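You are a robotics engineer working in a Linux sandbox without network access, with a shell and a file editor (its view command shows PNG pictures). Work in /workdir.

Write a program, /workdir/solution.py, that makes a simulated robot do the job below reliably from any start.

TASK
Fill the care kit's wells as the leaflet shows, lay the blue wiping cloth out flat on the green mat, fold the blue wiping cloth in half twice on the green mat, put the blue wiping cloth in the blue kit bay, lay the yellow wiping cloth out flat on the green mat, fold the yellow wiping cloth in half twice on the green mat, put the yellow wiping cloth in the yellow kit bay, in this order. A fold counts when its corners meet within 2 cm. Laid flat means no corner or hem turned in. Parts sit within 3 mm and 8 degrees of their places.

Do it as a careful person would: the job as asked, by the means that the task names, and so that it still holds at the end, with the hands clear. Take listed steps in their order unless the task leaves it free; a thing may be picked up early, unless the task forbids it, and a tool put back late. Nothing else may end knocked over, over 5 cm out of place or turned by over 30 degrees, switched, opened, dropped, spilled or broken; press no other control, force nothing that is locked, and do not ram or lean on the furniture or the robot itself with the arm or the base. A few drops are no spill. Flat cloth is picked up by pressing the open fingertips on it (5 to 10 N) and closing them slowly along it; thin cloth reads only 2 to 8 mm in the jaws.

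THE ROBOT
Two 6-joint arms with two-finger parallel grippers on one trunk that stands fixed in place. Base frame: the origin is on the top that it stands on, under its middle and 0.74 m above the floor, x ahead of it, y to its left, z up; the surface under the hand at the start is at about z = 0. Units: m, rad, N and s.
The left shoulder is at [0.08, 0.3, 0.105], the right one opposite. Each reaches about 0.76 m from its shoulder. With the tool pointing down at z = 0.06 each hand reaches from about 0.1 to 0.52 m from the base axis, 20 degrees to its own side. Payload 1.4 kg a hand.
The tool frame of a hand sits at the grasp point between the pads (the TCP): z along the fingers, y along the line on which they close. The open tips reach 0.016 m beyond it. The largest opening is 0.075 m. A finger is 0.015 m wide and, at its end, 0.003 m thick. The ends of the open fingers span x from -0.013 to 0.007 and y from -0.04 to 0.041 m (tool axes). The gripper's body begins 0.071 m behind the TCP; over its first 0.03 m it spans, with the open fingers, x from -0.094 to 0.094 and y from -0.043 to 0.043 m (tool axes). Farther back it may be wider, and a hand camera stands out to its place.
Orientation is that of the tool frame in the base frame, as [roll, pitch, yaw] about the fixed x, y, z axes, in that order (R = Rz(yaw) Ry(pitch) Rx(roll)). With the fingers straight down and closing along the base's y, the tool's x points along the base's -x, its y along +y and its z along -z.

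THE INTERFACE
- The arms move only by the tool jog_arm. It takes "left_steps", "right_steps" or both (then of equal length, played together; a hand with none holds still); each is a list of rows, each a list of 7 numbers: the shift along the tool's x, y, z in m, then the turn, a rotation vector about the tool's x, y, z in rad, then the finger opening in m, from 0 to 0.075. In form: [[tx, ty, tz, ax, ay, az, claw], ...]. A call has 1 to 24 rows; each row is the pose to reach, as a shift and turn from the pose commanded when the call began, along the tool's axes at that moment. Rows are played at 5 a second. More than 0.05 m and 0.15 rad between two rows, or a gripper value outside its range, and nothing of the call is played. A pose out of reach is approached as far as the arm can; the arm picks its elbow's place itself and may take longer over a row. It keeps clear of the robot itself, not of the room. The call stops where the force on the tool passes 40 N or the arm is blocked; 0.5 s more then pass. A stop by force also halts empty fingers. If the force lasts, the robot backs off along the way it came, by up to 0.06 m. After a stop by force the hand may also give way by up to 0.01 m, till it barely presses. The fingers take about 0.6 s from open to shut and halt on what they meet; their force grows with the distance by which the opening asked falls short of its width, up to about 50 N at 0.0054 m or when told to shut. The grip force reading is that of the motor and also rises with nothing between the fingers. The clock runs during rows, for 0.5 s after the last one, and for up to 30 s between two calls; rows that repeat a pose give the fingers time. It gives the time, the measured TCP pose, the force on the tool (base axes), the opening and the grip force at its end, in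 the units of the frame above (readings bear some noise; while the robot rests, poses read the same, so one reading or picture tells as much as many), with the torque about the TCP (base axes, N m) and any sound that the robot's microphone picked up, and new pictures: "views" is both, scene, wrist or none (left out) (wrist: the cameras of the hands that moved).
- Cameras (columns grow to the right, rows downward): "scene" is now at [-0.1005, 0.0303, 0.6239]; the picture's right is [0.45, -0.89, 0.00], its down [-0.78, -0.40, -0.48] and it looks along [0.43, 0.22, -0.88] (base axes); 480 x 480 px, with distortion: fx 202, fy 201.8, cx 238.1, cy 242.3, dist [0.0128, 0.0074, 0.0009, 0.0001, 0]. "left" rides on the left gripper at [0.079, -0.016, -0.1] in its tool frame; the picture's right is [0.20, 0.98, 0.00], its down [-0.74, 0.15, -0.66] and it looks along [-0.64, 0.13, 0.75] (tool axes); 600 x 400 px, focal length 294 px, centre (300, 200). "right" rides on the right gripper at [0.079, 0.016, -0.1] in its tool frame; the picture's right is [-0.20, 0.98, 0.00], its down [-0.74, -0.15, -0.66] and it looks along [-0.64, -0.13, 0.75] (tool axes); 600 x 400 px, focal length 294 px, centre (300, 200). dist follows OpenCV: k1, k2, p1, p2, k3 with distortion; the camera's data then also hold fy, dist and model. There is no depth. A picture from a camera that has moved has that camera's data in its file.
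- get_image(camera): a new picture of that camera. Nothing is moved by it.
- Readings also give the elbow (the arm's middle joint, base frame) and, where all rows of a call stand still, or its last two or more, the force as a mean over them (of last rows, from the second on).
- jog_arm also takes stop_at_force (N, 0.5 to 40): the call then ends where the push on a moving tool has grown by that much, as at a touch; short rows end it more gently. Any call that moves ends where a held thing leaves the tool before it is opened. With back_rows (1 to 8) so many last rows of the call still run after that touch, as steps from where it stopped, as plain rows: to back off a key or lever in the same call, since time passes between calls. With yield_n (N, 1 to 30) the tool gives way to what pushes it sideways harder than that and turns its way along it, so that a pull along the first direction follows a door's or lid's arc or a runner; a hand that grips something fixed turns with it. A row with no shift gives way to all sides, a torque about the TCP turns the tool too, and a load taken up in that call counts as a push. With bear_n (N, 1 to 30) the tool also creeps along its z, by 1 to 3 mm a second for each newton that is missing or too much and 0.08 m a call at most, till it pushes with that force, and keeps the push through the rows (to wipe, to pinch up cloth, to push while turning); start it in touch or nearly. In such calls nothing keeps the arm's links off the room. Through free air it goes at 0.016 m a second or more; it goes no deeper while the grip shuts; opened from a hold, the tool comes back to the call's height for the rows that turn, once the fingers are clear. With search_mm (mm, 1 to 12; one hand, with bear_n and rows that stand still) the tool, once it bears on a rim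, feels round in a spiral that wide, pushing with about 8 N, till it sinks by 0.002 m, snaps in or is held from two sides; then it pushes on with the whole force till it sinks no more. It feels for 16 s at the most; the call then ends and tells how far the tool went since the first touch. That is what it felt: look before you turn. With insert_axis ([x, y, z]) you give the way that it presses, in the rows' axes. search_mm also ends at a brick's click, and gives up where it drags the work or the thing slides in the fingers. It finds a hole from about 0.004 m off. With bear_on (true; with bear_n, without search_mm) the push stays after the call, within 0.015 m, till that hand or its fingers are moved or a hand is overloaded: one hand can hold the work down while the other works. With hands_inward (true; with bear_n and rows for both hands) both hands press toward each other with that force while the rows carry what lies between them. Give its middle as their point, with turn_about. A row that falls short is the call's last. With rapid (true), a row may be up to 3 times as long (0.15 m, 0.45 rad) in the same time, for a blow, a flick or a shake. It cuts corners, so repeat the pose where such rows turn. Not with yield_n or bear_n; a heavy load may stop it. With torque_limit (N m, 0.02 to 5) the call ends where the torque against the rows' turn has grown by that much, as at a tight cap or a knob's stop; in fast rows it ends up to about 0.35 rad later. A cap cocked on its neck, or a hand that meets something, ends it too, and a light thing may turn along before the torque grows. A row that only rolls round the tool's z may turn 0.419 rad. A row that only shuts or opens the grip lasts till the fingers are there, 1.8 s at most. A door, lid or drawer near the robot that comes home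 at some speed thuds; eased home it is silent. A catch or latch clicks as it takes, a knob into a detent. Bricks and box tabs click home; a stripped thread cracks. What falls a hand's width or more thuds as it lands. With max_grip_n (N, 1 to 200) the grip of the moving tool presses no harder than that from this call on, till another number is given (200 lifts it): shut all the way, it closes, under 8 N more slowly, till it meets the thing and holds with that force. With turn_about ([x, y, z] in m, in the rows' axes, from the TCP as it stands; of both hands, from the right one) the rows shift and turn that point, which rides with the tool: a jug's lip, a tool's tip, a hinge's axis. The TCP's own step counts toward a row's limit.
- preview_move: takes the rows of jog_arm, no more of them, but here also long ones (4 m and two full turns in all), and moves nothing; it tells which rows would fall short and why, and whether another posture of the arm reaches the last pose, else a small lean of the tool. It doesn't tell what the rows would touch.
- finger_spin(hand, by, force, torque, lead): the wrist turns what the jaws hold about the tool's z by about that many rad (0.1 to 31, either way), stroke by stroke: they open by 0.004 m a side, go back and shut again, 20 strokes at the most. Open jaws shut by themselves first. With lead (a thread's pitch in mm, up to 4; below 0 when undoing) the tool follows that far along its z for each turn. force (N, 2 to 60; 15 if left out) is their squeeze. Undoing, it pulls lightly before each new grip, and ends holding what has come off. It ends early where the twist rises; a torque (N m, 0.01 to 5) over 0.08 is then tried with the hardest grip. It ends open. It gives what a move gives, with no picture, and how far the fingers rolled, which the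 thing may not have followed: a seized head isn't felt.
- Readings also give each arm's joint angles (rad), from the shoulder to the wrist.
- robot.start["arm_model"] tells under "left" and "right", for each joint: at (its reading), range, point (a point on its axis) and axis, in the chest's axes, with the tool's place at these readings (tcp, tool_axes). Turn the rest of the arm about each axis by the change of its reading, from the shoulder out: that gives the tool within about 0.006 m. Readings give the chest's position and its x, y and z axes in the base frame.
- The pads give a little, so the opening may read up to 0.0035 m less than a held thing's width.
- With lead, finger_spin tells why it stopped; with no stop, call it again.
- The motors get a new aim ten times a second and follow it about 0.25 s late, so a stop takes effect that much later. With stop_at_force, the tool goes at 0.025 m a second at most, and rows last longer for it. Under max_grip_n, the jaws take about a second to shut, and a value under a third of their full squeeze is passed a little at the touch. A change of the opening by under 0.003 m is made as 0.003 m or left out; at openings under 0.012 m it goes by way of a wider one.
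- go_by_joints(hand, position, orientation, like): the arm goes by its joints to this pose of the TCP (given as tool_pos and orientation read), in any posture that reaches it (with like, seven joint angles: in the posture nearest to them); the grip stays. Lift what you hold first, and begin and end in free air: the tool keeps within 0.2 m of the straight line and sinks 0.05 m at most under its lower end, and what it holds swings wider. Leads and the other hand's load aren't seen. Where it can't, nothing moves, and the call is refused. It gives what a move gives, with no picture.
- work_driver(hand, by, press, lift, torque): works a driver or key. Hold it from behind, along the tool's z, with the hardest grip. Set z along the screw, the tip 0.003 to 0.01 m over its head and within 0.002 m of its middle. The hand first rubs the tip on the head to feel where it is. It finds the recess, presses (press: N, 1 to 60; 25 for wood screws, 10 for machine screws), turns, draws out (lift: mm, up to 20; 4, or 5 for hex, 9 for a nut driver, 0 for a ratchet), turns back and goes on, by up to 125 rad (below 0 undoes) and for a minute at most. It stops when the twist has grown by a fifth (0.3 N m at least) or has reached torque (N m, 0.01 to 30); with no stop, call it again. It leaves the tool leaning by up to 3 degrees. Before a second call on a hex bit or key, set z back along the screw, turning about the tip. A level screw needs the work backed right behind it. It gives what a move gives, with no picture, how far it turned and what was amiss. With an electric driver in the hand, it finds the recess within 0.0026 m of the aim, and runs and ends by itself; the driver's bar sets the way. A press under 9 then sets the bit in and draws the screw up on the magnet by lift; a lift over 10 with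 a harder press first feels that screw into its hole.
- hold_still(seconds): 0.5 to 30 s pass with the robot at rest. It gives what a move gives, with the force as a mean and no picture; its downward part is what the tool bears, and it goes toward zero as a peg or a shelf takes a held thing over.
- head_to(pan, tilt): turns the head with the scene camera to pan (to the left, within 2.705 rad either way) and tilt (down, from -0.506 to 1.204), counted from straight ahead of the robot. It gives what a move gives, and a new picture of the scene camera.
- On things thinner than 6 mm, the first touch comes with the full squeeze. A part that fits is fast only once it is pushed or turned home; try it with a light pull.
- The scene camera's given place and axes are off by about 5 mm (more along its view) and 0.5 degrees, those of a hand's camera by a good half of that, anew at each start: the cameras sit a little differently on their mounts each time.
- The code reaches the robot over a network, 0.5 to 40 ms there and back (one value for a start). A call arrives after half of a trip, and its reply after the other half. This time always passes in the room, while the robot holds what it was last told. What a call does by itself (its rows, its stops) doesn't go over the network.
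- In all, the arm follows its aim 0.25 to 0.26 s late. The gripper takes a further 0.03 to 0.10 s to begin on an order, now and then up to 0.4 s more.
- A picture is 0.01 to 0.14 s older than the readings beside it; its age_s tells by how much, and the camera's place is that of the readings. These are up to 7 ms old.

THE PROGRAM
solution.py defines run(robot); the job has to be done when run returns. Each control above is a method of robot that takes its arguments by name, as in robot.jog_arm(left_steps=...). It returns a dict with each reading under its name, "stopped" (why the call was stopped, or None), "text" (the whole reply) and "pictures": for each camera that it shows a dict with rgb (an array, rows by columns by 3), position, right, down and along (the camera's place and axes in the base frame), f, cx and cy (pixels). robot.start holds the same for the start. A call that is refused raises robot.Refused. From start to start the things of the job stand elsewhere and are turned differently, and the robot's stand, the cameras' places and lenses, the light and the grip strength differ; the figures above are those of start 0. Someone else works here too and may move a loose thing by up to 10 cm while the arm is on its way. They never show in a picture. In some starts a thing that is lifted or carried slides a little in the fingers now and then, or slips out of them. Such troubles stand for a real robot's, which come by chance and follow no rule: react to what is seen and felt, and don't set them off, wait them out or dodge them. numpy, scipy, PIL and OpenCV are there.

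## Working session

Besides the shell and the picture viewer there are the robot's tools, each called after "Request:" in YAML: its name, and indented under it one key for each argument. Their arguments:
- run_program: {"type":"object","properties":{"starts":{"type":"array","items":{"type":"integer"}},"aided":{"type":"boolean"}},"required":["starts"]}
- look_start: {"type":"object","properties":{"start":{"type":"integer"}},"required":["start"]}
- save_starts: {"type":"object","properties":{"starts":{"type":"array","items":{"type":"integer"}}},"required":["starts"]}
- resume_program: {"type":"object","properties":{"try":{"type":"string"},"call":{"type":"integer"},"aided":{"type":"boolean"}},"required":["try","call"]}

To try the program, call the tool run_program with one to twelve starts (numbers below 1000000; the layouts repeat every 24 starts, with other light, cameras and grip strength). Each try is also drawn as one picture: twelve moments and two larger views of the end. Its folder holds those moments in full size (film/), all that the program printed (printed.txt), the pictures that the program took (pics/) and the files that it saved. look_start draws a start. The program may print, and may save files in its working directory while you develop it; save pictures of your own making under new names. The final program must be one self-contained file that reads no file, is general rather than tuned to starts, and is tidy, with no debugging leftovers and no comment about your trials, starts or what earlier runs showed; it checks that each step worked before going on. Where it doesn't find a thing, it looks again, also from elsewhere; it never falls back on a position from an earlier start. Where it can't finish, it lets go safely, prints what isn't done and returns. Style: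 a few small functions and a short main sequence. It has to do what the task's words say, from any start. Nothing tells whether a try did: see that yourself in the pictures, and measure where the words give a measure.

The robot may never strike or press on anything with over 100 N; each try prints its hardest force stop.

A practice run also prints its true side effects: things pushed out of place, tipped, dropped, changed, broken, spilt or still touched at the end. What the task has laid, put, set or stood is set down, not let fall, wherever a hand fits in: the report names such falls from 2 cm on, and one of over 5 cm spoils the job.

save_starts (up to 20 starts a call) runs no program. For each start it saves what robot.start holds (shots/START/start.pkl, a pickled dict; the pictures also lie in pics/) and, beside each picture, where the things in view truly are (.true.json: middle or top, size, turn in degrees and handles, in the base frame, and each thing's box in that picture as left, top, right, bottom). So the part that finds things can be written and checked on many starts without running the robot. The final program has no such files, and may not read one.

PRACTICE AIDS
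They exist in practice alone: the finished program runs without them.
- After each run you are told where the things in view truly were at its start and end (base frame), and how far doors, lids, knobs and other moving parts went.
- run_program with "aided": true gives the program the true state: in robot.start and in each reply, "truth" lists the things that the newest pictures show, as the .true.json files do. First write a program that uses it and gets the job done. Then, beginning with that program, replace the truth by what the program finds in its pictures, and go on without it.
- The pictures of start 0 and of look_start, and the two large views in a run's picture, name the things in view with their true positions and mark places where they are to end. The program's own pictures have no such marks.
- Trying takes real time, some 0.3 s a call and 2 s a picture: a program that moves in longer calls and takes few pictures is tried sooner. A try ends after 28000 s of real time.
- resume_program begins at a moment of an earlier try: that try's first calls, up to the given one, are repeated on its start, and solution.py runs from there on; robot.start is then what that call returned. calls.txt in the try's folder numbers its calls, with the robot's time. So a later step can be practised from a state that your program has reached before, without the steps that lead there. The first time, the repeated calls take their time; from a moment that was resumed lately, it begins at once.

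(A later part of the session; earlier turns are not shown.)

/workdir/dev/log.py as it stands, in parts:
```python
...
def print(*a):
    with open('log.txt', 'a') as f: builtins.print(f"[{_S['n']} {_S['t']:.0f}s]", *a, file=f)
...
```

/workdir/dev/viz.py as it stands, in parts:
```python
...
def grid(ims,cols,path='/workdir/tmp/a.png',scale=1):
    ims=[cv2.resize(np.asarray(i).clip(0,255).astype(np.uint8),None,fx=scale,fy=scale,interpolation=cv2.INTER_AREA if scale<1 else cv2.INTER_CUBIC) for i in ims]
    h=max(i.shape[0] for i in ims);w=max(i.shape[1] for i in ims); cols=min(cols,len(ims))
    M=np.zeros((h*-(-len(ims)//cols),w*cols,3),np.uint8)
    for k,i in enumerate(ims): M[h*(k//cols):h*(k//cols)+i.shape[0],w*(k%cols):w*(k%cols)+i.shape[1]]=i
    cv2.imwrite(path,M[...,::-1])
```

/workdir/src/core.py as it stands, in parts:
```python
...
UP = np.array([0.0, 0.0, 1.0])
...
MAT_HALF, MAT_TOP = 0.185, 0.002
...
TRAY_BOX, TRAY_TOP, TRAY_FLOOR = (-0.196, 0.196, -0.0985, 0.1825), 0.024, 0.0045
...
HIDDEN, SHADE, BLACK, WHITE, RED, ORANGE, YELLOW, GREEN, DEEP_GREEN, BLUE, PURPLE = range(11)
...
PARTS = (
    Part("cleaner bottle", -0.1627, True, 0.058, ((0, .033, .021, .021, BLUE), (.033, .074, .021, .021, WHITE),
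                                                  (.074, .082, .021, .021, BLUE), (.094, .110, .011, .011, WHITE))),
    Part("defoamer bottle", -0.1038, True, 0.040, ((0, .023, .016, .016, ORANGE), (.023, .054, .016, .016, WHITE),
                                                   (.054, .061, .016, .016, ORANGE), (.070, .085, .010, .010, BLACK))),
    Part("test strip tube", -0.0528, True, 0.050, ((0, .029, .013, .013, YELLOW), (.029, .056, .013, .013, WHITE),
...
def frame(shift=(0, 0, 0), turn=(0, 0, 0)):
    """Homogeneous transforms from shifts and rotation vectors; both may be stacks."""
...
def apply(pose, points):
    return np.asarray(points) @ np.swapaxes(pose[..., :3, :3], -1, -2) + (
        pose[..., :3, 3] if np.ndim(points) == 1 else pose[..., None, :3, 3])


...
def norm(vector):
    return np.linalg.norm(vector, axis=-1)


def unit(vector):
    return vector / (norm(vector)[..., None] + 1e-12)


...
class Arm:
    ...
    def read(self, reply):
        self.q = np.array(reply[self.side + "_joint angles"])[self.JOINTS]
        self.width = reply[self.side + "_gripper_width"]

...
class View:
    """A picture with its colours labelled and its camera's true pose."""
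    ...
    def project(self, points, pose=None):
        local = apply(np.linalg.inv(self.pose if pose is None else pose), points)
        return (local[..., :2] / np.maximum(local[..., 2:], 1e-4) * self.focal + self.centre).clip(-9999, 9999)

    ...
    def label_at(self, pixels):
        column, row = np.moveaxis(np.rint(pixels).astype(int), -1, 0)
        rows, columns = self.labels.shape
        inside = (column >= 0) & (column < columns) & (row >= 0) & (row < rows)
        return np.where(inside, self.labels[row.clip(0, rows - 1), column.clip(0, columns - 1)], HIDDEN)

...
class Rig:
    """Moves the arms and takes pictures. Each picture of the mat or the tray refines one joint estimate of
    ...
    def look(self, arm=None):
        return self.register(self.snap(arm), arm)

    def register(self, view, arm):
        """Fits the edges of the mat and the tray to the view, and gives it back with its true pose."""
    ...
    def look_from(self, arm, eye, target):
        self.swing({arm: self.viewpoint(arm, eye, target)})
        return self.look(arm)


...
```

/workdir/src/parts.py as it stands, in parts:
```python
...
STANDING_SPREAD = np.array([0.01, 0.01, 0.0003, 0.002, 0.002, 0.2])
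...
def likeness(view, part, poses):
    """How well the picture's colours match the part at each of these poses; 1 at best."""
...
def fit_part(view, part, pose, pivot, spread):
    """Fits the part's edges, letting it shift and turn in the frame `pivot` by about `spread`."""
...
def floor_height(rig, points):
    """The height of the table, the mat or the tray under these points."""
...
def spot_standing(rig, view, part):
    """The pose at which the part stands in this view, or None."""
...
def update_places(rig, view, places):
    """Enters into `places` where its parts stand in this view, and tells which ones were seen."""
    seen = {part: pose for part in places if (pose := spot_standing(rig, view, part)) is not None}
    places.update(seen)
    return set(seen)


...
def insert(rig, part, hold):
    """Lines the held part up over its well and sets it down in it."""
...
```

```bash
cd /workdir && cat src/parts.py src/main.py; cat dev/build.sh dev/log.py dev/log_parts.py
```

```text
# ---------------------------------------------------------------- seeing the parts

STANDING_SPREAD = np.array([0.01, 0.01, 0.0003, 0.002, 0.002, 0.2])
HELD_SPREAD = np.array([0.003, 0.0007, 0.003, 0.01, 0.06, 0.02])


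def band_sides(part, band, count):
    """A band as a prism: its corners at height zero, and the outward direction of the side after each."""
    if part.round:
        angles = np.arange(count) * 2 * np.pi / count
        return ahead(angles) * band[2], ahead(angles + np.pi / count)
    corners = np.array([(1, -1, 0), (1, 1, 0), (-1, 1, 0), (-1, -1, 0)]) * [*band[2:4], 0]
    points = np.linspace(corners, np.roll(corners, -1, 0), count // 4, endpoint=False, axis=1)
    return points.reshape(-1, 3), np.repeat(ahead(np.arange(4) * np.pi / 2), count // 4, 0)


def likeness(view, part, poses):
    """How well the picture's colours match the part at each of these poses; 1 at best."""
    eyes = apply(np.linalg.inv(poses), view.eye)[:, None]
    matched, total, spill = 0, 0, 0
    for band in part.bands:
        ring, outward = band_sides(part, band, 12)
        ring = (ring + np.roll(ring, -1, 0)) / 2
        points = np.vstack([ring + UP * z for z in np.linspace(*band[:2], 7)[1::2]])
        normals = np.tile(outward, (3, 1)) * (band[1] - band[0]) * (band[2] + band[3]) / 3
        for end, sign in ((part.bands[0], -1), (part.bands[-1], 1)):
            if band is end:
                points = np.vstack([points, 0.8 * ring + UP * band[sign > 0]])
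                normals = np.vstack([normals, np.tile(sign * UP * band[2] * band[3], (12, 1))])
        labels = view.label_at(view.project(apply(poses, points)))
        weights = (unit(eyes - points) * normals).sum(-1).clip(0) * (0.5 if band[4] == WHITE else 1)
        matched += (weights * np.where(labels == HIDDEN, 0.4, labels == band[4])).sum(1)
        total += weights.sum(1)
        if band[4] != WHITE:
            sideways = unit(np.cross(eyes, UP))
            beside = sideways * ((sideways * ring).sum(-1).max(1)[:, None, None] + 0.007) * [[1], [-1]]
            labels = view.label_at(view.project(apply(poses, beside + UP * np.mean(band[:2]))))
            spill = np.maximum(spill, (labels == band[4]).all(1))
    return matched / total - 0.3 * spill


def part_edges(part, eye):
    """The part's outline and colour borders as seen from `eye`: points, tangents, outward directions, colours."""
    edges = []
    for index, band in enumerate(part.bands):
        corners, outward = band_sides(part, band, 48 if part.round else 24)
        middles, along = (corners + np.roll(corners, -1, 0)) / 2, np.cross(UP, outward)
        facing = ((eye - middles) * outward).sum(1) > 0
        found = [(point + UP * band[0], way, -UP) for point, way in zip(middles[facing], along[facing])]
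        if band is part.bands[-1]:
            found += [(point + UP * band[1], way, UP) for point, way in zip(middles[~facing], along[~facing])]
        found += [(corner + UP * z, UP, unit(corner)) for corner in corners[facing != np.roll(facing, 1)]
                  for z in np.arange(band[0] + 0.002, band[1] - 0.001, 0.0025)]
        points, tangents, directions = np.swapaxes(found, 0, 1)
        seen = np.ones(len(points), bool)
        for above in part.bands[index + 1:]:
            for z in np.linspace(*above[:2], 3):
                cut = (points + (eye - points) * (z - points[:, 2:]) / (eye[2] - points[:, 2:]))[:, :2] / above[2:4]
                seen &= (norm(cut) if part.round else np.abs(cut).max(1)) > 0.99
        edges.append((points[seen], tangents[seen], directions[seen], np.full(seen.sum(), band[4])))
    return [np.concatenate(values) for values in zip(*edges)]


def fit_part(view, part, pose, pivot, spread):
    """Fits the part's edges, letting it shift and turn in the frame `pivot` by about `spread`."""
    twist, inside = np.zeros(6), np.linalg.inv(pivot) @ pose
    for reach in (8, 5, 3, 2):
        twists = twist + 1e-6 * np.eye(7, 6, -1)
        poses = pivot @ frame(twists[:, :3], twists[:, 3:]) @ inside
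        points, tangents, outward, colours = part_edges(part, apply(np.linalg.inv(poses[0]), view.eye))
        turn = poses[0, :3, :3].T
        found, pixels, normals = view.edges(apply(poses[0], points), tangents @ turn, outward @ turn, colours, reach)
        misses = ((view.project(apply(poses, points[found])) - pixels) * normals).sum(-1)
        twist += robust_step((misses[1:] - misses[0]).T / 1e-6, misses[0], np.diag(spread ** -2.0), twist, reach)[0]
    return pivot @ frame(twist[:3], twist[3:]) @ inside


def floor_height(rig, points):
    """The height of the table, the mat or the tray under these points."""
    on_mat = np.abs(apply(np.linalg.inv(rig.mat), points)[..., :2]).max(-1) < MAT_HALF
    x, y, _ = np.moveaxis(apply(np.linalg.inv(rig.tray), points), -1, 0)
    on_tray = (x > TRAY_BOX[0]) & (x < TRAY_BOX[1]) & (y > TRAY_BOX[2]) & (y < TRAY_BOX[3])
    in_bay = (np.abs(np.abs(x) - BAY_X[BLUE]) < BAY_HALF) & (np.abs(y) < BAY_HALF)
    return np.select([in_bay, on_tray, on_mat], [TRAY_FLOOR, TRAY_TOP, MAT_TOP], 0.0)


def spot_standing(rig, view, part):
    """The pose at which the part stands in this view, or None."""
    feet = np.stack(np.meshgrid(np.arange(0.11, 0.56, 0.004), np.arange(-0.1, 0.85, 0.004), [0.0]), -1).reshape(-1, 3)
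    feet[:, 2] = floor_height(rig, feet)
    key = next(band for band in part.bands if band[4] != WHITE)
    front = feet + UP * np.mean(key[:2]) + key[3] * unit((view.eye - feet) * [1, 1, 0])
    feet = feet[(view.label_at(view.project(front)) == key[4]) & (feet[:, 2] < TRAY_TOP)]
    if not len(feet):
        return None
    turns = np.radians([0] if part.round else np.arange(0, 180, 12))[:, None, None] * UP
    poses = frame(feet, turns).reshape(-1, 4, 4)
    pose = poses[likeness(view, part, poses).argmax()]
    pose = fit_part(view, part, pose, pose, STANDING_SPREAD)
    return pose if likeness(view, part, pose[None])[0] > 0.62 else None


def update_places(rig, view, places):
    """Enters into `places` where its parts stand in this view, and tells which ones were seen."""
    seen = {part: pose for part in places if (pose := spot_standing(rig, view, part)) is not None}
    places.update(seen)
    return set(seen)


def survey(rig, places, wanted):
    """Looks over the mat, from one side after the other, until the wanted parts have been seen."""
    wanted = set(wanted)
    for eye, target in (((0, .16), (0, .02)), ((-.03, -.1), (-.03, .02)), ((.08, 0), (-.05, 0)), ((-.05, -.1), (0, -.17)),
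                        ((0, .25), (0, .3))):
        view = rig.look_from(rig.left, apply(rig.mat, (*eye, 0.36)), apply(rig.mat, (*target, 0)))
        wanted -= update_places(rig, view, places)
        if not wanted:
            break
    return wanted


# ---------------------------------------------------------------- filling the wells

def hand_points(width):
    """Points on the fingers, the gripper's plate and the camera, in the tool's frame."""
    fingers = []
    for side in (-1, 1):
        tip, root, _ = finger_corners(width, side).reshape(3, 2, 2, 3)
        fingers.append(np.linspace(*np.linspace(tip, root, 9, axis=1), 6).reshape(-1, 3))
    plate = list(itertools.product(np.linspace(-0.094, 0.01, 7), np.linspace(-0.05, 0.05, 7), [-0.071]))
    camera = list(itertools.product((0.064, 0.079, 0.094), np.linspace(-0.032, 0.032, 5), (-0.085, -0.115)))
    return np.vstack([*fingers, plate, camera])


def clearance(poses, points, others):
    """The least distance, for each pose, between these points and the parts in `others`."""
    least = np.full(len(poses), 0.1)
    for part, place in others.items():
        if place is not None:
            local = apply(np.linalg.inv(place) @ poses, points)
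            half, height = np.max(part.bands, 0)[2:4], part.bands[-1][1]
            aside = norm(local[..., :2]) - half[0] if part.round else (np.abs(local[..., :2]) - half).max(-1)
            least = np.minimum(least, np.maximum(aside, np.abs(local[..., 2] - height / 2) - height / 2).min(1))
    return least


def grip_width(part):
    return 2 * max(band[3] for band in part.bands)


def well_pose(rig, part):
    return rig.tray @ level(part.well_x, WELL_ROW, np.pi / 2, TRAY_FLOOR)


def rate_holds(rig, part, place, yaws, tilt, gap, others):
    """The best hand pose on the part at `place` among these yaws, with its merit (below zero: not usable)."""
    arm, tip = rig.left, apply(place, UP * part.grip_z)
    poses = hand_pose(tip, yaws, tilt)
    room = np.minimum(arm.room(poses), arm.room(raised(poses, 0.035)))
    free = clearance(poses, hand_points(min(grip_width(part) + gap, OPEN)), others)
    off_base = norm((apply(poses, arm.mount[:3, 3]) - arm.base)[:, :2])
    twist = np.abs(wrap(yaws - heading(tip - arm.base)))
    merit = np.where((room > 0.03) & (free > 0.001) & (off_base > 0.085),
                     1 + 40 * free.clip(max=0.02) + room.clip(max=0.15) + 3 * off_base.clip(max=0.14) - 0.1 * twist, -9)
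    return poses[merit.argmax()], merit.max()


def plan_carry(rig, part, place, goal, others):
    """The hand's poses to take the part at `place` and to set it at `goal`, or None."""
    plans = []
    for tilt in np.radians(np.arange(0, 50, 4)):
        ends = [rate_holds(rig, part, end, np.radians(np.arange(-130, 140, 10)) if part.round
                           else heading(end[None, :, 0]) + across, tilt, gap, others)
                for across in ([0] if part.round or goal[2, 3] > MAT_TOP else [0, -np.pi / 2, np.pi])
                for end, gap in ((place, 0.022), (goal, 0.006))]
        plans += [(take[1] + put[1] - 0.5 * tilt, take[0], put[0]) for take, put in zip(ends[::2], ends[1::2])]
    merit, take, put = max(plans, key=lambda plan: plan[0])
    return (take, put) if merit > 0 else None


def travel(rig, pose, others, load=np.zeros((0, 3)), grip=None):
    """Lifts the left hand as far as needed to clear the parts, swings it over and lowers it to the pose."""
    arm = rig.left
    points = np.vstack([hand_points(OPEN if grip else arm.width), load])
    for height in np.arange(0.04, 0.26, 0.015):
        ends = [arm.leaned(raised(end, max(0, height - apply(end, TIP)[2])), 0.02) for end in (arm.aim, pose)]
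        way = arm.true_pose(np.linspace(*arm.solve(np.array(ends)), 40))
        if apply(way, points)[..., 2].min() > TRAY_TOP + 0.012 and clearance(way, points, others).min() > 0.012:
            break
    rig.move({arm: [ends[0], *way[4::5], pose]}, grips={arm: grip or arm.grip})


def take_part(rig, part, pose, places, others):
    """Grips the standing part; gives its pose in the tool's frame."""
    arm, place = rig.left, places[part]
    above = raised(pose, part.bands[-1][1] - part.grip_z + 0.012)
    travel(rig, arm.leaned(above, 0.02), {**others, **places}, grip=min(grip_width(part) + 0.022, OPEN))
    if part not in update_places(rig, rig.look(arm), places) or norm((places[part] - place)[:3, 3]) > 0.012:
        raise Trouble("it is no longer where it was seen")
    turn = 0 if part.round else wrap(heading(places[part][:, 0]) - heading(place[:, 0]), np.pi)
    pose = frame(places[part][:3, 3], UP * turn) @ frame(-place[:3, 3]) @ pose
    rig.move({arm: [raised(pose, 0.025), pose]}, speed=0.08)
    rig.settle(arm, pose, 0.0015)
    rig.set_grip(arm, [grip_width(part) + 0.012, grip_width(part) + 0.006, grip_width(part) + 0.002, 0, 0])
    if abs(arm.width - grip_width(part)) > 0.007:
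        raise Trouble(f"the jaws closed to {arm.width} m")
    view = rig.look(arm)
    return np.linalg.inv(tool_in(view, arm)) @ fit_part(view, part, places[part], places[part],
                                                        STANDING_SPREAD * [1, 1, 1.5, 8, 8, 1])


def tool_in(view, arm):
    """The tool's pose as the registered view of its camera gives it."""
    return view.pose @ np.linalg.inv(arm.camera(arm.errors)) @ arm.pose


def spot_held(view, arm, part, hold):
    """The part's pose in the tool's frame, should it have slid since it was at `hold`."""
    tool = tool_in(view, arm)
    slides = np.array([(x, 0, z, 0, pitch, 0) for x in np.linspace(-0.012, 0.012, 9)
                       for z in np.linspace(-0.009, 0.018, 10) for pitch in np.linspace(-0.4, 0.4, 9)])
    poses = tool @ frame(slides[:, :3], slides[:, 3:]) @ hold
    starts = tool @ hold, poses[likeness(view, part, poses).argmax()]
    fits = np.array([fit_part(view, part, start, tool, HELD_SPREAD) for start in starts])
    scores = likeness(view, part, fits) + [0.04, 0]
    return np.linalg.inv(tool) @ fits[scores.argmax()]


def hand_for(part, goal, hold, like):
    """The tool's pose that brings the held part to `goal`, turned as near to the pose `like` as its shape allows."""
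    spin = heading((like @ hold)[:, 0]) - heading(goal[:, 0])
    return goal @ level(0, 0, spin if part.round else spin - wrap(spin, np.pi)) @ np.linalg.inv(hold)


def let_go(rig, part):
    arm = rig.left
    arm.goal = arm.q
    rig.play({arm: arm.q[None]})
    rig.set_grip(arm, [arm.width + 0.008] * 2)
    rig.move({arm: [arm.leaned(raised(arm.aim, by), 0.01) for by in (0.03, part.bands[-1][1] - part.grip_z + 0.018)]},
             speed=0.07)


def insert(rig, part, hold):
    """Lines the held part up over its well and sets it down in it."""
    arm, depth = rig.left, TRAY_TOP - TRAY_FLOOR
    for _ in range(2):
        view = rig.look(arm)
        hold = spot_held(view, arm, part, hold)
        seen = np.linalg.inv(arm.pose) @ tool_in(view, arm) @ hold
        pose = hand_for(part, well_pose(rig, part), seen, arm.pose)
        rig.move({arm: [raised(pose, depth + 0.002)]}, speed=0.04, trimmed=True)
        rig.settle(arm, raised(pose, depth + 0.002))
    rig.move({arm: [raised(pose, depth - 0.008)]}, speed=0.025, trimmed=True)
    if (arm.pose @ seen)[2, 3] > TRAY_TOP - 0.003:
        rig.set_grip(arm, [0, 0], bear_n=6, search_mm=4, insert_axis=(-arm.pose[2, :3]).tolist())
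        arm.command = arm.goal = arm.q
    pose = raised(arm.pose, TRAY_FLOOR - (arm.pose @ seen)[2, 3] - 0.003)
    rig.move({arm: [pose]}, speed=0.03)
    if (arm.pose @ seen)[2, 3] > TRAY_FLOOR + 0.008:
        raise Trouble("it does not go into its well")


def stow_part(rig, part, places, stowed):
    """Brings one part to its well, or first to a handier place on the mat; tells whether it is in the well."""
    others = {**stowed, **{other: place for other, place in places.items() if other is not part}}
    handy = [rig.mat @ level(x, y, 1.1, MAT_TOP) for y in (0.1, 0.03, -0.04) for x in (0.03, 0.1, -0.04)]
    for goal in (well_pose(rig, part), *handy):
        if plan := plan_carry(rig, part, places[part], goal, others):
            break
    else:
        raise Trouble("there is no room to grip it")
    hold = take_part(rig, part, plan[0], places, stowed)
    foot = apply(hold, band_sides(part, part.bands[0], 12)[0])
    pose = hand_for(part, goal, hold, plan[1])
    travel(rig, raised(pose, 0.03), others, foot)
    if goal[2, 3] > MAT_TOP:
        insert(rig, part, hold)
    else:
        rig.move({rig.left: [raised(pose, -0.002)]}, speed=0.04)
        places[part] = goal
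    let_go(rig, part)
    return goal[2, 3] > MAT_TOP


def fill_wells(rig):
    places, stowed = dict.fromkeys(PARTS), {}
    survey(rig, places, PARTS)
    for part in PARTS:
        for attempt in range(4):
            try:
                if stow_part(rig, part, places, stowed):
                    break
            except Trouble as trouble:
                print(f"{part.name}: {trouble}")
                let_go(rig, part)
                rig.move({rig.left: [rig.left.leaned(raised(rig.left.aim, 0.17 - rig.left.aim[2, 3]))]})
                survey(rig, places, [part])
        stowed[part] = well_pose(rig, part)
        del places[part]


def run(robot):
    rig = Rig(robot)
    find_mat_and_tray(rig)
    fill_wells(rig)
    rig.move({rig.left: [rig.left.leaned(raised(rig.left.aim, 0.1))]})
    rig.look_from(rig.left, apply(rig.tray, (0, 0.02, 0.33)), apply(rig.tray, (0, WELL_ROW, 0)))
#!/bin/bash
# build.sh [main file] : dev build with logging
cd /workdir; cat src/core.py src/parts.py $(ls src/cloth.py 2>/dev/null) ${1:-src/main.py} dev/log.py dev/log_parts.py $(ls dev/log_cloth.py 2>/dev/null) > solution.py; python3 -c "import solution"


# ======== DEV LOGGING (not part of the final program)
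import builtins, os, pickle, time, traceback, functools
np.set_printoptions(suppress=True, linewidth=220, precision=4)
_S = dict(n=0, t=0, truth=None, views=[], t0=time.time(), rig=None, states={}, reply=None)
def print(*a):
    with open('log.txt', 'a') as f: builtins.print(f"[{_S['n']} {_S['t']:.0f}s]", *a, file=f)
class _Tap:
    def __init__(s, robot): s._r = robot; s.start = robot.start; s.Refused = robot.Refused
    def __getattr__(s, name):
        def call(**k):
            g = _S['rig']
            if g: _S['states'][_S['n']] = (g.state.copy(), g.doubt.astype(np.float64) if name != 'x' else None, [(a.command, a.goal, a.grip) for a in g.arms])
            r = getattr(s._r, name)(**k); _S['n'] += 1; _S['t'] = r.get('time', _S['t'])
            if 'left_tool_pos' in r: _S['reply'] = {a: b for a, b in r.items() if a != 'pictures'}
            if r.get('truth'): _S['truth'] = r['truth']
            known = ('time', 'left', 'right', 'chest', 'head pan')
            extra = [l for l in r.get('text', '').split('\n') if l and not l.startswith(known) and name != 'get_image']
            if r.get('stopped') or extra: print('REPLY', name, r.get('stopped'), extra)
            return r
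        return call
def _after(owner, name, post):
    f = getattr(owner, name) if owner else globals()[name]
    @functools.wraps(f)
    def g(*a, **k):
        out = f(*a, **k)
        try: post(out, *a, **k)
        except Exception: print('LOGERR', traceback.format_exc())
        return out
    if owner: setattr(owner, name, g)
    else: globals()[name] = g
def _snap(v, rig, arm=None):
    name = arm.side if arm else 'scene'
    v.meta = dict(k=len(_S['views']), call=_S['n'], cam=name, truth=_S['truth'], width=arm and arm.width, focal=v.focal, centre=v.centre, mat=rig.mat, tray=rig.tray,
                  pose=arm.camera(arm.errors) if arm else v.pose, tool=arm and arm.pose, tools=[a.pose for a in rig.arms], hidden=np.packbits(v.labels == HIDDEN))
    _S['views'].append(v.meta)
def _reg(v, rig, view, arm): v.meta.update(pose=v.pose, mat=rig.mat, tray=rig.tray, tool=arm and arm.pose)
_after(Rig, 'snap', _snap); _after(Rig, 'register', _reg)
_after(Rig, '__init__', lambda o, rig, robot: _S.update(rig=rig))
def _W(): return level(.335, .25) @ np.linalg.inv(_S['rig'].mat)
def _true(name): return [o for o in _S['truth'] or [] if o['name'] == name]
def _show(T): return f"{(T[:3, 3] * 1000).round(1)} {np.degrees(turn_of(T)).round(1)}"
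def restore(rig, run, call):
    """dev: take over the calibration of an earlier try at a call"""
    d = pickle.load(open(f'/workdir/runs/{run}/dev.pkl', 'rb')); st, rig.doubt, arms = d['states'][call]; rig.state[:] = st
    for a, (c, g, w), m in zip(rig.arms, arms, d['arms']):
        a.__dict__.update({k: m[k] for k in ('at', 'axes', 'points', 'tool', 'wrist', 'mount', 'base')}); a.command, a.goal, a.grip = c, g, w
_run = run
def run(robot):
    try: _run(_Tap(robot))
    except Exception: print(traceback.format_exc()); builtins.print(traceback.format_exc()[-300:])
    g = _S['rig']; _S['states'][_S['n']] = (g.state.copy(), g.doubt, [(a.command, a.goal, a.grip) for a in g.arms])
    last = None
    for n, s in _S['states'].items():
        if last is not None and (s[1] == last).all(): _S['states'][n] = (s[0], last, s[2])
        else: last = s[1]
    pickle.dump(dict(views=_S['views'], states=_S['states'], arms=[a.__dict__ for a in g.arms]), open('dev.pkl', 'wb'))
    print('END real', round(time.time() - _S['t0']), 'cpu', round(time.process_time()), 'pics', len(_S['views']))
def _cmp(part, pose):
    t = _true(part.name); P = _W() @ pose
    if not t: return ''
    return f"vs truth {((apply(P, UP * part.bands[-1][1] / 2) - t[0]['centre']) * 1000).round(1)} tilt {np.degrees(np.arccos(min(1,P[2, 2]))):.1f}/{t[0].get('tilt')}" + ('' if part.round else f" yaw {np.degrees(heading(P[:, 0])):.0f}/{t[0]['yaw']}")
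_after(None, 'survey', lambda o, rig, places, wanted: print('survey missing', [p.name for p in o]))
_after(None, 'plan_carry', lambda o, rig, part, place, goal, others: print('PLAN', part.name, place[:2, 3], o and [(np.degrees(heading(-p[:, 0])).round(), np.degrees(np.arccos(-p[2, 2])).round()) for p in o].__repr__().replace('np.float64','')))
_after(None, 'take_part', lambda o, rig, part, *a: print(' took', rig.left.width, _cmp(part, rig.left.pose @ o)))
_after(None, 'spot_held', lambda o, view, arm, part, hold: (_S.update(hold=o, part=part), print(' held v', view.meta['k'], 'slid', _show(o @ np.linalg.inv(hold)), likeness(view, part, (tool_in(view, arm) @ o)[None]).round(2), _cmp(part, tool_in(view, arm) @ o))))
def _foot(o, rig, **k):
    if _S.get('part'):
        T = rig.left.pose @ _S['hold']; print('    foot', ((T - well_pose(rig, _S['part']))[:3, 3] * 1000).round(1), np.degrees(T[:2, 2]).round(1), _S['reply']['left_ft_force'], rig.left.width)
        if rig.left.grip > 0: _S['part'] = None
_after(Rig, 'jog', _foot)
```

```bash
cd /workdir && cat /tmp/t.py; cat dev/viz.py dev/mont.py; ls runs; ls runs/005_start0 | head; python3 -c "
import json
d=json.load(open('shots/0/pics/000_scene.true.json'))
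print(type(d))
for o in (d if isinstance(d,list) else d['things']): print(o)
" | cut -c1-420
```

```text
import sys,time,pickle,json
exec(open('src/core.py').read()+open('src/parts.py').read())
np.set_printoptions(suppress=True,linewidth=200)
for s in (2,13):
    log=pickle.load(open(f'runs/005_start{s}/log.pkl','rb'))
    class R: start=log[0]
    rig=Rig(R); rig.state[rig.MAT]=.34,.245,.01; rig.state[rig.TRAY]=.32,.565,-.02
    T={o['name']:o for r in log for o in r['truth']}
    for r in log[:8]:
        t=time.time()
        if 'hand' in r: a=rig.left; a.read(r); a.command=r['qcmd'][a.JOINTS]; v=rig.register(View(r['pictures'][a.side],a),a)
        else: v=rig.register(View(r['pictures']['scene']),None)
        W=level(.335,.25)@np.linalg.inv(rig.mat); out=[]
        for p in PARTS:
            q=spot_standing(rig,v,p)
            out.append('   -    ' if q is None else f"{norm((W@q)[:2,3]-T[p.name]['centre'][:2])*1000:.1f}/{likeness(v,p,q[None])[0]:.2f}"+('' if p.round else f"/{np.degrees(heading((W@q)[:,0]))-T[p.name]['yaw']:.0f}"))
        print(*out,round(time.time()-t,1))
for i in range(24):
    T={o['name']:o for c in('scene','left') for o in json.load(open(f'shots/{i}/pics/000_{c}.true.json'))['things']}
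    pl={p:level(*T[p.name]['centre'][:2],np.radians(T[p.name]['yaw']),.002) for p in PARTS if p.name in T}; out=[]
    for p in list(pl):
        me=pl.pop(p); o=plan_carry(rig,p,me,well_pose(rig,p),pl); pl[p]=well_pose(rig,p)
        out.append('NONE' if not o else '%d/%d/t%d'%(*[np.degrees(heading(-q[:,0])) for q in o],np.degrees(np.arccos(-o[0][2,2]))+.5))
    print(i,*out)
import numpy as np, cv2
PAL=np.array([[110,110,110],[70,0,50],[0,0,0],[235,235,235],[255,0,0],[255,140,0],[255,240,0],[90,200,120],[0,90,0],[40,100,255],[160,0,255]],np.uint8)
def grid(ims,cols,path='/workdir/tmp/a.png',scale=1):
    ims=[cv2.resize(np.asarray(i).clip(0,255).astype(np.uint8),None,fx=scale,fy=scale,interpolation=cv2.INTER_AREA if scale<1 else cv2.INTER_CUBIC) for i in ims]
    h=max(i.shape[0] for i in ims);w=max(i.shape[1] for i in ims); cols=min(cols,len(ims))
    M=np.zeros((h*-(-len(ims)//cols),w*cols,3),np.uint8)
    for k,i in enumerate(ims): M[h*(k//cols):h*(k//cols)+i.shape[0],w*(k%cols):w*(k%cols)+i.shape[1]]=i
    cv2.imwrite(path,M[...,::-1])
#!/usr/bin/env python3
"""mont.py out cols scale files..."""
import sys,os
from PIL import Image,ImageDraw
out,cols,sc,*fs=sys.argv[1:]; cols=int(cols); sc=float(sc)
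ims=[Image.open(f).convert('RGB') for f in fs]; ims=[i.resize((int(i.width*sc),int(i.height*sc)),Image.LANCZOS) for i in ims]
w=max(i.width for i in ims);h=max(i.height for i in ims)
M=Image.new('RGB',(w*min(cols,len(ims)),h*((len(ims)+cols-1)//cols)))
for k,(i,f) in enumerate(zip(ims,fs)):
    ImageDraw.Draw(i).text((3,3),os.path.basename(f)[:-4],fill=(255,0,0)); M.paste(i,(w*(k%cols),h*(k//cols)))
M.save(out)
003_start0
004_start0
005_start0
005_start13
005_start2
006_start8
calls.txt
film
film.png
log.pkl
pics
printed.txt
solution.py
<class 'dict'>
{'name': 'defoamer bottle', 'centre': [0.209, 0.186, 0.045], 'size': [0.032, 0.032, 0.085], 'yaw': 72.0, 'tilt': 0, 'foot_top_z': [0.002, 0.087], 'box': [233, 226, 244, 245]}
{'name': 'test strip tube', 'centre': [0.269, 0.308, 0.039], 'size': [0.028, 0.028, 0.074], 'yaw': 76.0, 'tilt': 0, 'foot_top_z': [0.002, 0.076], 'box': [211, 201, 220, 220]}
{'name': 'grease pot', 'centre': [0.392, 0.348, 0.024], 'size': [0.048, 0.048, 0.044], 'yaw': 108.0, 'tilt': 0, 'foot_top_z': [0.002, 0.046], 'box': [216, 179, 229, 195]}
{'name': 'drain stopper', 'centre': [0.344, 0.171, 0.022], 'size': [0.042, 0.042, 0.04], 'yaw': 88.0, 'tilt': 0, 'foot_top_z': [0.002, 0.042], 'box': [253, 205, 264, 219]}
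{'name': 'fuse case', 'centre': [0.355, 0.264, 0.025], 'size': [0.046, 0.024, 0.046], 'yaw': 56.0, 'tilt': 0, 'foot_top_z': [0.002, 0.048], 'box': [232, 192, 243, 209]}
{'name': 'hand brush', 'centre': [0.43, 0.107, 0.024], 'size': [0.056, 0.03, 0.044], 'yaw': 112.0, 'tilt': 0, 'foot_top_z': [0.002, 0.046], 'box': [274, 194, 291, 209]}
{'name': 'wiping cloth', 'centre': [0.378, -0.049, 0.019], 'corners': [[0.276, 0.072, 0.003], [0.383, -0.15, 0.007], [0.423, -0.158, 0.024], [0.304, 0.071, 0.004]], 'top_z': 0.06, 'own_corners': [[0.423, -0.158, 0.024], [0.366, -0.081, 0.001], [0.276, 0.072, 0.003], [0.41, -0.138, 0.039]], 'lies_open': 0.25, 'box': [276, 212, 353, 246]}
{'name': 'green mat', 'top': [0.335, 0.25, 0.002], 'size': [0.37, 0.37], 'yaw': 90.0}
{'name': 'blue kit bay', 'top': [0.412, 0.555, 0.004], 'size': [0.19, 0.19], 'yaw': 90.0}
{'name': 'wiping cloth', 'centre': [0.166, -0.065, 0.016], 'corners': [[0.046, -0.073, 0.003], [0.16, -0.135, 0.016], [0.281, -0.098, 0.003], [0.16, 0.085, 0.011]], 'top_z': 0.057, 'own_corners': [[0.281, -0.098, 0.003], [0.185, -0.076, 0.001], [0.16, 0.085, 0.011], [0.046, -0.073, 0.003]], 'lies_open': 0.3, 'box': [260, 256, 332, 321]}
{'name': 'yellow kit bay', 'top': [0.218, 0.555, 0.004], 'size': [0.19, 0.19], 'yaw': 90.0}
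{'name': 'care kit tray', 'centre': [0.315, 0.597, 0.012], 'size': [0.281, 0.392, 0.024], 'yaw': 90.0, 'tilt': 0, 'foot_top_z': [0.0, 0.024], 'box': [97, 142, 214, 232]}
```

View /workdir/start0/pics/000_scene.png

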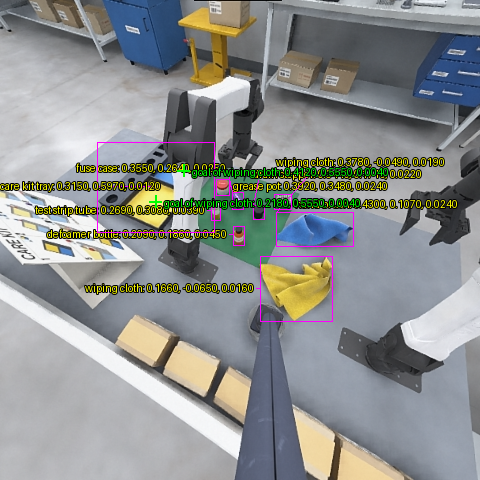

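```bash
cd /workdir && python3 - <<'E'
import re
s=open('src/parts.py').read()
s=s.replace('''            spill = np.maximum(spill, (labels == band[4]).all(1))
    return matched / total - 0.3 * spill
''','''            spill = np.maximum(spill, (labels == band[4]).mean(1))
    return matched / total - 0.6 * spill
''')
s=s.replace('''            sideways = unit(np.cross(eyes, UP))
            beside = sideways * ((sideways * ring).sum(-1).max(1)[:, None, None] + 0.007) * [[1], [-1]]
            labels = view.label_at(view.project(apply(poses, beside + UP * np.mean(band[:2]))))
''','''            sideways = unit(np.cross(eyes, UP))
            beside = sideways * ((sideways * ring).sum(-1).max(1)[:, None, None] + 0.007)
            around = np.hstack([side * beside + UP * z for side in (-1, 1) for z in np.linspace(*band[:2], 3)])
            labels = view.label_at(view.project(apply(poses, around)))
''')
a=s.index('def spot_standing'); b=s.index('# ---------------------------------------------------------------- filling')
s=s[:a]+'''def spot_standing(rig, view, part, centre, reach):
    """The likeness and the pose of the part where it best fits the view, within `reach` of the pose `centre`."""
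    steps = np.arange(-reach, reach, 0.004)
    feet = apply(centre, np.stack(np.meshgrid(steps, steps, [0.0]), -1).reshape(-1, 3))
    feet[:, 2] = floor_height(rig, feet)
    key = next(band for band in part.bands if band[4] != WHITE)
    front = feet + UP * np.mean(key[:2]) + key[3] * unit((view.eye - feet) * [1, 1, 0])
    feet = feet[(view.label_at(view.project(front)) == key[4]) & (feet[:, 2] < TRAY_TOP)
                & (norm(feet - rig.left.base) > 0.075)]
    if not len(feet):
        return 0, None
    turns = np.radians([0] if part.round else np.arange(0, 180, 12))[:, None, None] * UP
    poses = frame(feet, turns).reshape(-1, 4, 4)
    pose = poses[(likeness(view, part, poses) + 0.15 * (poses[:, 2, 3] == MAT_TOP)).argmax()]
    fit = fit_part(view, part, pose, pose, STANDING_SPREAD)
    return likeness(view, part, fit[None])[0] - 0.1 * (pose[2, 3] != MAT_TOP), fit


def survey(rig, wanted):
    """Looks over the mat, from one side after the other; gives the poses of those wanted parts that it sees."""
    best = dict.fromkeys(wanted, (LIKE_ENOUGH, None))
    for eye, target in (((0, .16), (0, .02)), ((-.03, -.1), (-.03, .02)), ((.08, 0), (-.05, 0)), ((-.05, -.1), (0, -.17)),
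                        ((0, .25), (0, .3))):
        view = rig.look_from(rig.left, apply(rig.mat, (*eye, 0.36)), apply(rig.mat, (*target, 0)))
        for part in wanted:
            best[part] = max(best[part], spot_standing(rig, view, part, rig.mat, MAT_HALF + 0.09), key=lambda seen: seen[0])
        if min(score for score, _ in best.values()) > 0.78:
            break
    return {part: pose for part, (_, pose) in best.items() if pose is not None}


'''+s[b:]
s=s.replace('''HELD_SPREAD =''','''LIKE_ENOUGH = 0.6
HELD_SPREAD =''')
s=s.replace('''    if part not in update_places(rig, rig.look(arm), places) or norm((places[part] - place)[:3, 3]) > 0.012:
''','''    score, places[part] = spot_standing(rig, rig.look(arm), part, place, 0.012)
    if score < LIKE_ENOUGH or norm((places[part] - place)[:3, 3]) > 0.012:
''')
s=s.replace('''    places, stowed = dict.fromkeys(PARTS), {}
    survey(rig, places, PARTS)
''','''    places, stowed = survey(rig, PARTS), {}
''').replace("                survey(rig, places, [part])\n","                places = survey(rig, [other for other in PARTS if other not in stowed])\n")
open('src/parts.py','w').write(s)
s=open('dev/log_parts.py').read()
s=s.replace("lambda o, rig, places, wanted: print('survey missing', [p.name for p in o])","lambda o, rig, wanted: print('survey missing', [p.name for p in wanted if p not in o])")
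open('dev/log_parts.py','w').write(s)
s=open('/tmp/t.py').read()
s=s.replace("q=spot_standing(rig,v,p)","sc,q=spot_standing(rig,v,p,rig.mat,.275)").replace("{likeness(v,p,q[None])[0]:.2f}","{sc:.2f}")
s=s[:s.index('for i in range(24)')]
open('/tmp/t1.py','w').write(s)
E
python3 /tmp/t1.py
```

```text
442.9/0.41 0.8/0.56 1.4/0.73 1.4/0.79 274.6/0.89 0.7/0.70/19 2.7/0.88/3 0.2
0.5/0.81 0.8/0.96 0.5/0.87 0.2/0.93 1.0/0.99 4.3/0.56/-17 2.0/0.93/1 0.1
357.1/0.50 0.5/1.00 0.7/0.89 0.3/0.98 0.9/0.99 4.4/0.72/16 1.6/1.00/0 0.1
427.0/0.56 20.7/0.25 1.9/0.94 1.6/0.70 1.1/1.00    -     8.8/0.91/20 0.1
324.8/0.24 291.9/0.18 0.6/0.94 1.1/0.99 1.6/1.00    -     18.5/0.35/13 0.1
78.3/0.41 235.1/-0.05 304.3/0.22 0.8/0.98 306.5/0.47    -        -     0.1
0.3/0.86 0.7/0.89 0.7/0.92 1.0/0.97 0.5/0.99 1.6/0.81/4 14.9/0.53/-96 0.2
0.9/0.78 201.5/0.30 306.3/0.38 0.7/0.71 313.0/0.26    -        -     0.1
462.3/0.44 0.5/0.65 3.1/0.80 2.7/0.88 342.2/0.91 0.4/0.79/-6 1.8/0.76/-3 0.2
0.5/0.81 1.3/0.98 0.3/0.57 0.6/0.98 348.9/0.17 1.0/0.94/-2 15.8/0.63/-94 0.1
386.6/0.52 1.3/0.99 0.5/0.86 0.9/0.96 0.3/0.88 0.8/1.00/-2 1.4/1.00/-1 0.1
458.1/0.62 0.6/0.99 1.6/0.64    -     118.8/0.49 1.2/0.85/5 3.9/0.89/12 0.1
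293.6/0.21 301.2/0.24 0.6/0.87 1.3/0.98 254.9/0.22 0.5/0.82/4 16.3/0.26/35 0.1
1.0/0.70 308.5/0.16 0.6/0.96 1.2/0.99 361.3/0.34    -        -     0.1
1.4/1.00 0.3/0.67 0.5/0.91 1.9/0.99 0.4/0.99 1.2/0.94/-1    -     0.1
0.3/0.78 270.7/0.33 282.6/0.39 0.5/0.99 229.3/0.29    -        -     0.1
```

```bash
cd /workdir && cat > /tmp/t2.py <<'E'
import sys,time,pickle,json
sys.path.insert(0,'dev'); from viz import *
exec(open('src/core.py').read()+open('src/parts.py').read())
ims=[]
for s,ks in ((2,(1,2,3,6)),(13,(1,3))):
    log=pickle.load(open(f'runs/005_start{s}/log.pkl','rb'))
    class R: start=log[0]
    rig=Rig(R); rig.state[rig.MAT]=.34,.245,.01; rig.state[rig.TRAY]=.32,.565,-.02
    for k,r in enumerate(log[:8]):
        if 'hand' in r: a=rig.left; a.read(r); a.command=r['qcmd'][a.JOINTS]; v=rig.register(View(r['pictures'][a.side],a),a)
        else: v=rig.register(View(r['pictures']['scene']),None)
        if k in ks: ims+= [v.rgb,PAL[v.labels]]
grid(ims,4,scale=.75)
E
python3 /tmp/t2.py
```

```text
(no output)
```

View /workdir/tmp/a.png

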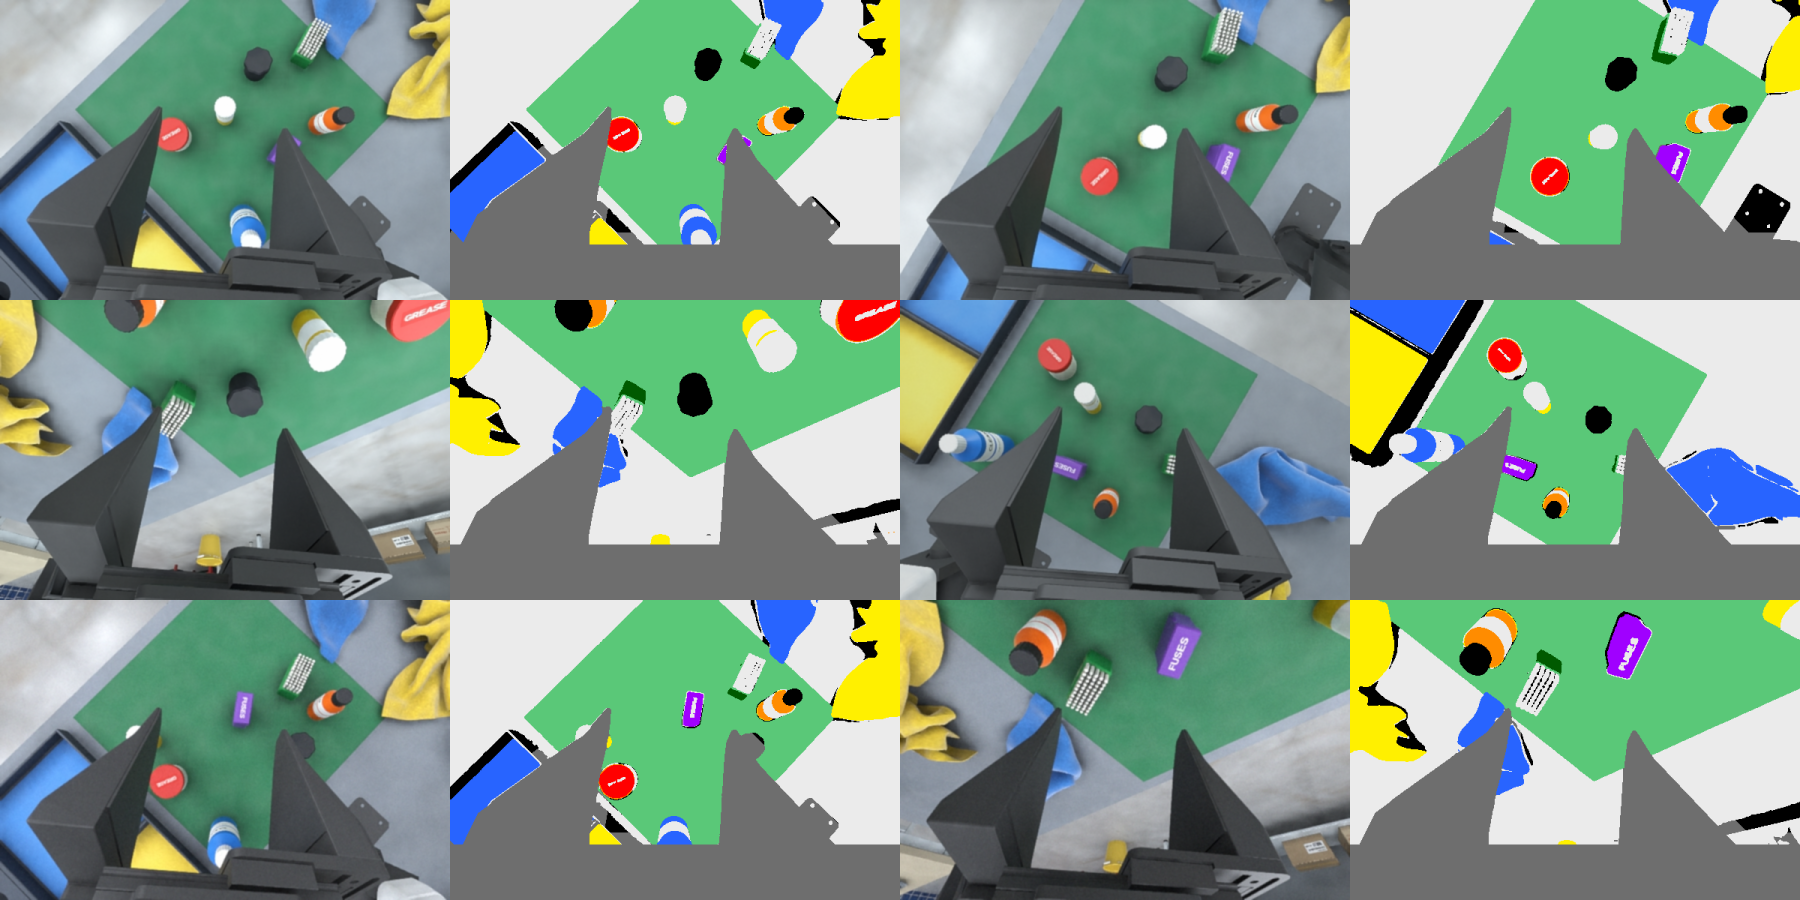

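```bash
cd /workdir && dev/build.sh
```

```text
(no output)
```

Request:
run_program:
  starts: [0,2]
  aided: true

```text
start 0: the program ran to its end; ended at 11 s after 10 calls; force stops 0; side effects: none; picture: runs/007_start0/film.png
truly, at the start (base frame, m): defoamer bottle middle [0.209, 0.186, 0.045], turned 72.0 degrees; test strip tube middle [0.269, 0.308, 0.039], turned 76.0 degrees; grease pot middle [0.392, 0.348, 0.024], turned 108.0 degrees; drain stopper middle [0.344, 0.171, 0.022], turned 88.0 degrees; fuse case middle [0.355, 0.264, 0.025], turned 56.0 degrees; hand brush middle [0.43, 0.107, 0.024], turned 112.0 degrees; wiping cloth middle [0.378, -0.049, 0.019], its own corners [[0.423, -0.158, 0.024], [0.366, -0.081, 0.001], [0.276, 0.072, 0.003], [0.41, -0.138, 0.039]], 25% lying open; green mat top [0.335, 0.25, 0.002], turned 90.0 degrees; blue kit bay top [0.412, 0.555, 0.004], turned 90.0 degrees; wiping cloth middle [0.166, -0.065, 0.016], its own corners [[0.281, -0.098, 0.003], [0.185, -0.076, 0.001], [0.16, 0.085, 0.011], [0.046, -0.073, 0.003]], 30% lying open; yellow kit bay top [0.218, 0.555, 0.004], turned 90.0 degrees; care kit tray middle [0.315, 0.597, 0.012], turned 90.0 degrees
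truly, at the end (base frame, m): cleaner bottle middle [0.195, 0.38, 0.057], turned 98.0 degrees; defoamer bottle middle [0.209, 0.186, 0.045], turned 72.0 degrees; test strip tube middle [0.269, 0.308, 0.039], turned 76.0 degrees; grease pot middle [0.392, 0.348, 0.024], turned 108.0 degrees; drain stopper middle [0.344, 0.171, 0.022], turned 88.0 degrees; fuse case middle [0.355, 0.264, 0.025], turned 56.0 degrees; hand brush middle [0.43, 0.107, 0.024], turned 112.0 degrees; wiping cloth middle [0.378, -0.049, 0.019], its own corners [[0.423, -0.158, 0.024], [0.366, -0.081, 0.001], [0.276, 0.072, 0.003], [0.41, -0.138, 0.039]], 25% lying open; green mat top [0.335, 0.25, 0.002], turned 90.0 degrees; blue kit bay top [0.412, 0.555, 0.004], turned 90.0 degrees; wiping cloth middle [0.166, -0.065, 0.016], its own corners [[0.281, -0.098, 0.003], [0.185, -0.076, 0.001], [0.16, 0.085, 0.011], [0.046, -0.073, 0.003]], 30% lying open; care kit tray middle [0.315, 0.597, 0.012], turned 90.0 degrees; leaflet middle [-0.051, 0.657, 0.133], turned 79.0 degrees
(_Tap(robot))
         ~~~~^^^^^^^^^^^^^
  File "solution.py", line 823, in run
    find_mat_and_tray(rig)
    ~~~~~~~~~~~~~~~~~^^^^^
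  File "solution.py", line 518, in find_mat_and_tray
    raise Trouble("the mat and the tray were not found")
<run_path>.Trouble: the mat and the tray were not found

start 2: the program ran to its end; ended at 10 s after 10 calls; force stops 0; side effects: none; picture: runs/007_start2/film.png
truly, at the start (base frame, m): cleaner bottle middle [0.204, 0.364, 0.057], turned 71.0 degrees; defoamer bottle middle [0.223, 0.172, 0.045], turned 60.0 degrees; test strip tube middle [0.339, 0.27, 0.039], turned 78.0 degrees; grease pot middle [0.37, 0.348, 0.024], turned 75.0 degrees; drain stopper middle [0.359, 0.182, 0.022], turned 93.0 degrees; fuse case middle [0.237, 0.248, 0.025], turned 101.0 degrees; hand brush middle [0.324, 0.1, 0.024], turned 107.0 degrees; wiping cloth middle [0.378, -0.049, 0.019], its own corners [[0.423, -0.158, 0.024], [0.366, -0.081, 0.001], [0.276, 0.072, 0.003], [0.41, -0.138, 0.039]], 25% lying open; green mat top [0.335, 0.25, 0.002], turned 90.0 degrees; blue kit bay top [0.412, 0.555, 0.004], turned 90.0 degrees; wiping cloth middle [0.166, -0.065, 0.016], its own corners [[0.281, -0.098, 0.003], [0.185, -0.076, 0.001], [0.16, 0.085, 0.011], [0.046, -0.073, 0.003]], 30% lying open; yellow kit bay top [0.218, 0.555, 0.004], turned 90.0 degrees; care kit tray middle [0.315, 0.597, 0.012], turned 90.0 degrees
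truly, at the end (base frame, m): cleaner bottle middle [0.204, 0.364, 0.057], turned 71.0 degrees; defoamer bottle middle [0.223, 0.172, 0.045], turned 60.0 degrees; test strip tube middle [0.339, 0.27, 0.039], turned 78.0 degrees; grease pot middle [0.37, 0.348, 0.024], turned 75.0 degrees; drain stopper middle [0.359, 0.182, 0.022], turned 93.0 degrees; fuse case middle [0.237, 0.248, 0.025], turned 101.0 degrees; hand brush middle [0.324, 0.1, 0.024], turned 107.0 degrees; wiping cloth middle [0.378, -0.049, 0.019], its own corners [[0.423, -0.158, 0.024], [0.366, -0.081, 0.001], [0.276, 0.072, 0.003], [0.41, -0.138, 0.039]], 25% lying open; green mat top [0.335, 0.25, 0.002], turned 90.0 degrees; blue kit bay top [0.412, 0.555, 0.004], turned 90.0 degrees; wiping cloth middle [0.166, -0.065, 0.016], its own corners [[0.281, -0.098, 0.003], [0.185, -0.076, 0.001], [0.16, 0.085, 0.011], [0.046, -0.073, 0.003]], 30% lying open; care kit tray middle [0.315, 0.597, 0.012], turned 90.0 degrees; leaflet middle [-0.049, 0.674, 0.133], turned 88.0 degrees
(_Tap(robot))
         ~~~~^^^^^^^^^^^^^
  File "solution.py", line 823, in run
    find_mat_and_tray(rig)
    ~~~~~~~~~~~~~~~~~^^^^^
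  File "solution.py", line 518, in find_mat_and_tray
    raise Trouble("the mat and the tray were not found")
<run_path>.Trouble: the mat and the tray were not found
```

```bash
cd /workdir && ls runs/007_start0/pics; cat runs/007_start0/log.txt | cut -c1-300; dev/mont.py tmp/a.png 4 1 runs/007_start0/pics/00[1-9]*scene.png runs/007_start0/pics/01*scene.png runs/007_start2/pics/00[4-9]*scene.png
```

```text
000_left.json
000_left.png
000_right.json
000_right.png
000_scene.json
000_scene.png
001_scene.json
001_scene.png
004_scene.json
004_scene.png
006_scene.json
006_scene.png
008_scene.json
008_scene.png
010_scene.json
010_scene.png
[10 11s] Traceback (most recent call last):
  File "solution.py", line 877, in run
    try: _run(_Tap(robot))
         ~~~~^^^^^^^^^^^^^
  File "solution.py", line 823, in run
    find_mat_and_tray(rig)
    ~~~~~~~~~~~~~~~~~^^^^^
  File "solution.py", line 518, in find_mat_and_tray
    raise Trouble("the mat and the tray were not found")
<run_path>.Trouble: the mat and the tray were not found

[10 11s] END real 20 cpu 0 pics 4
```

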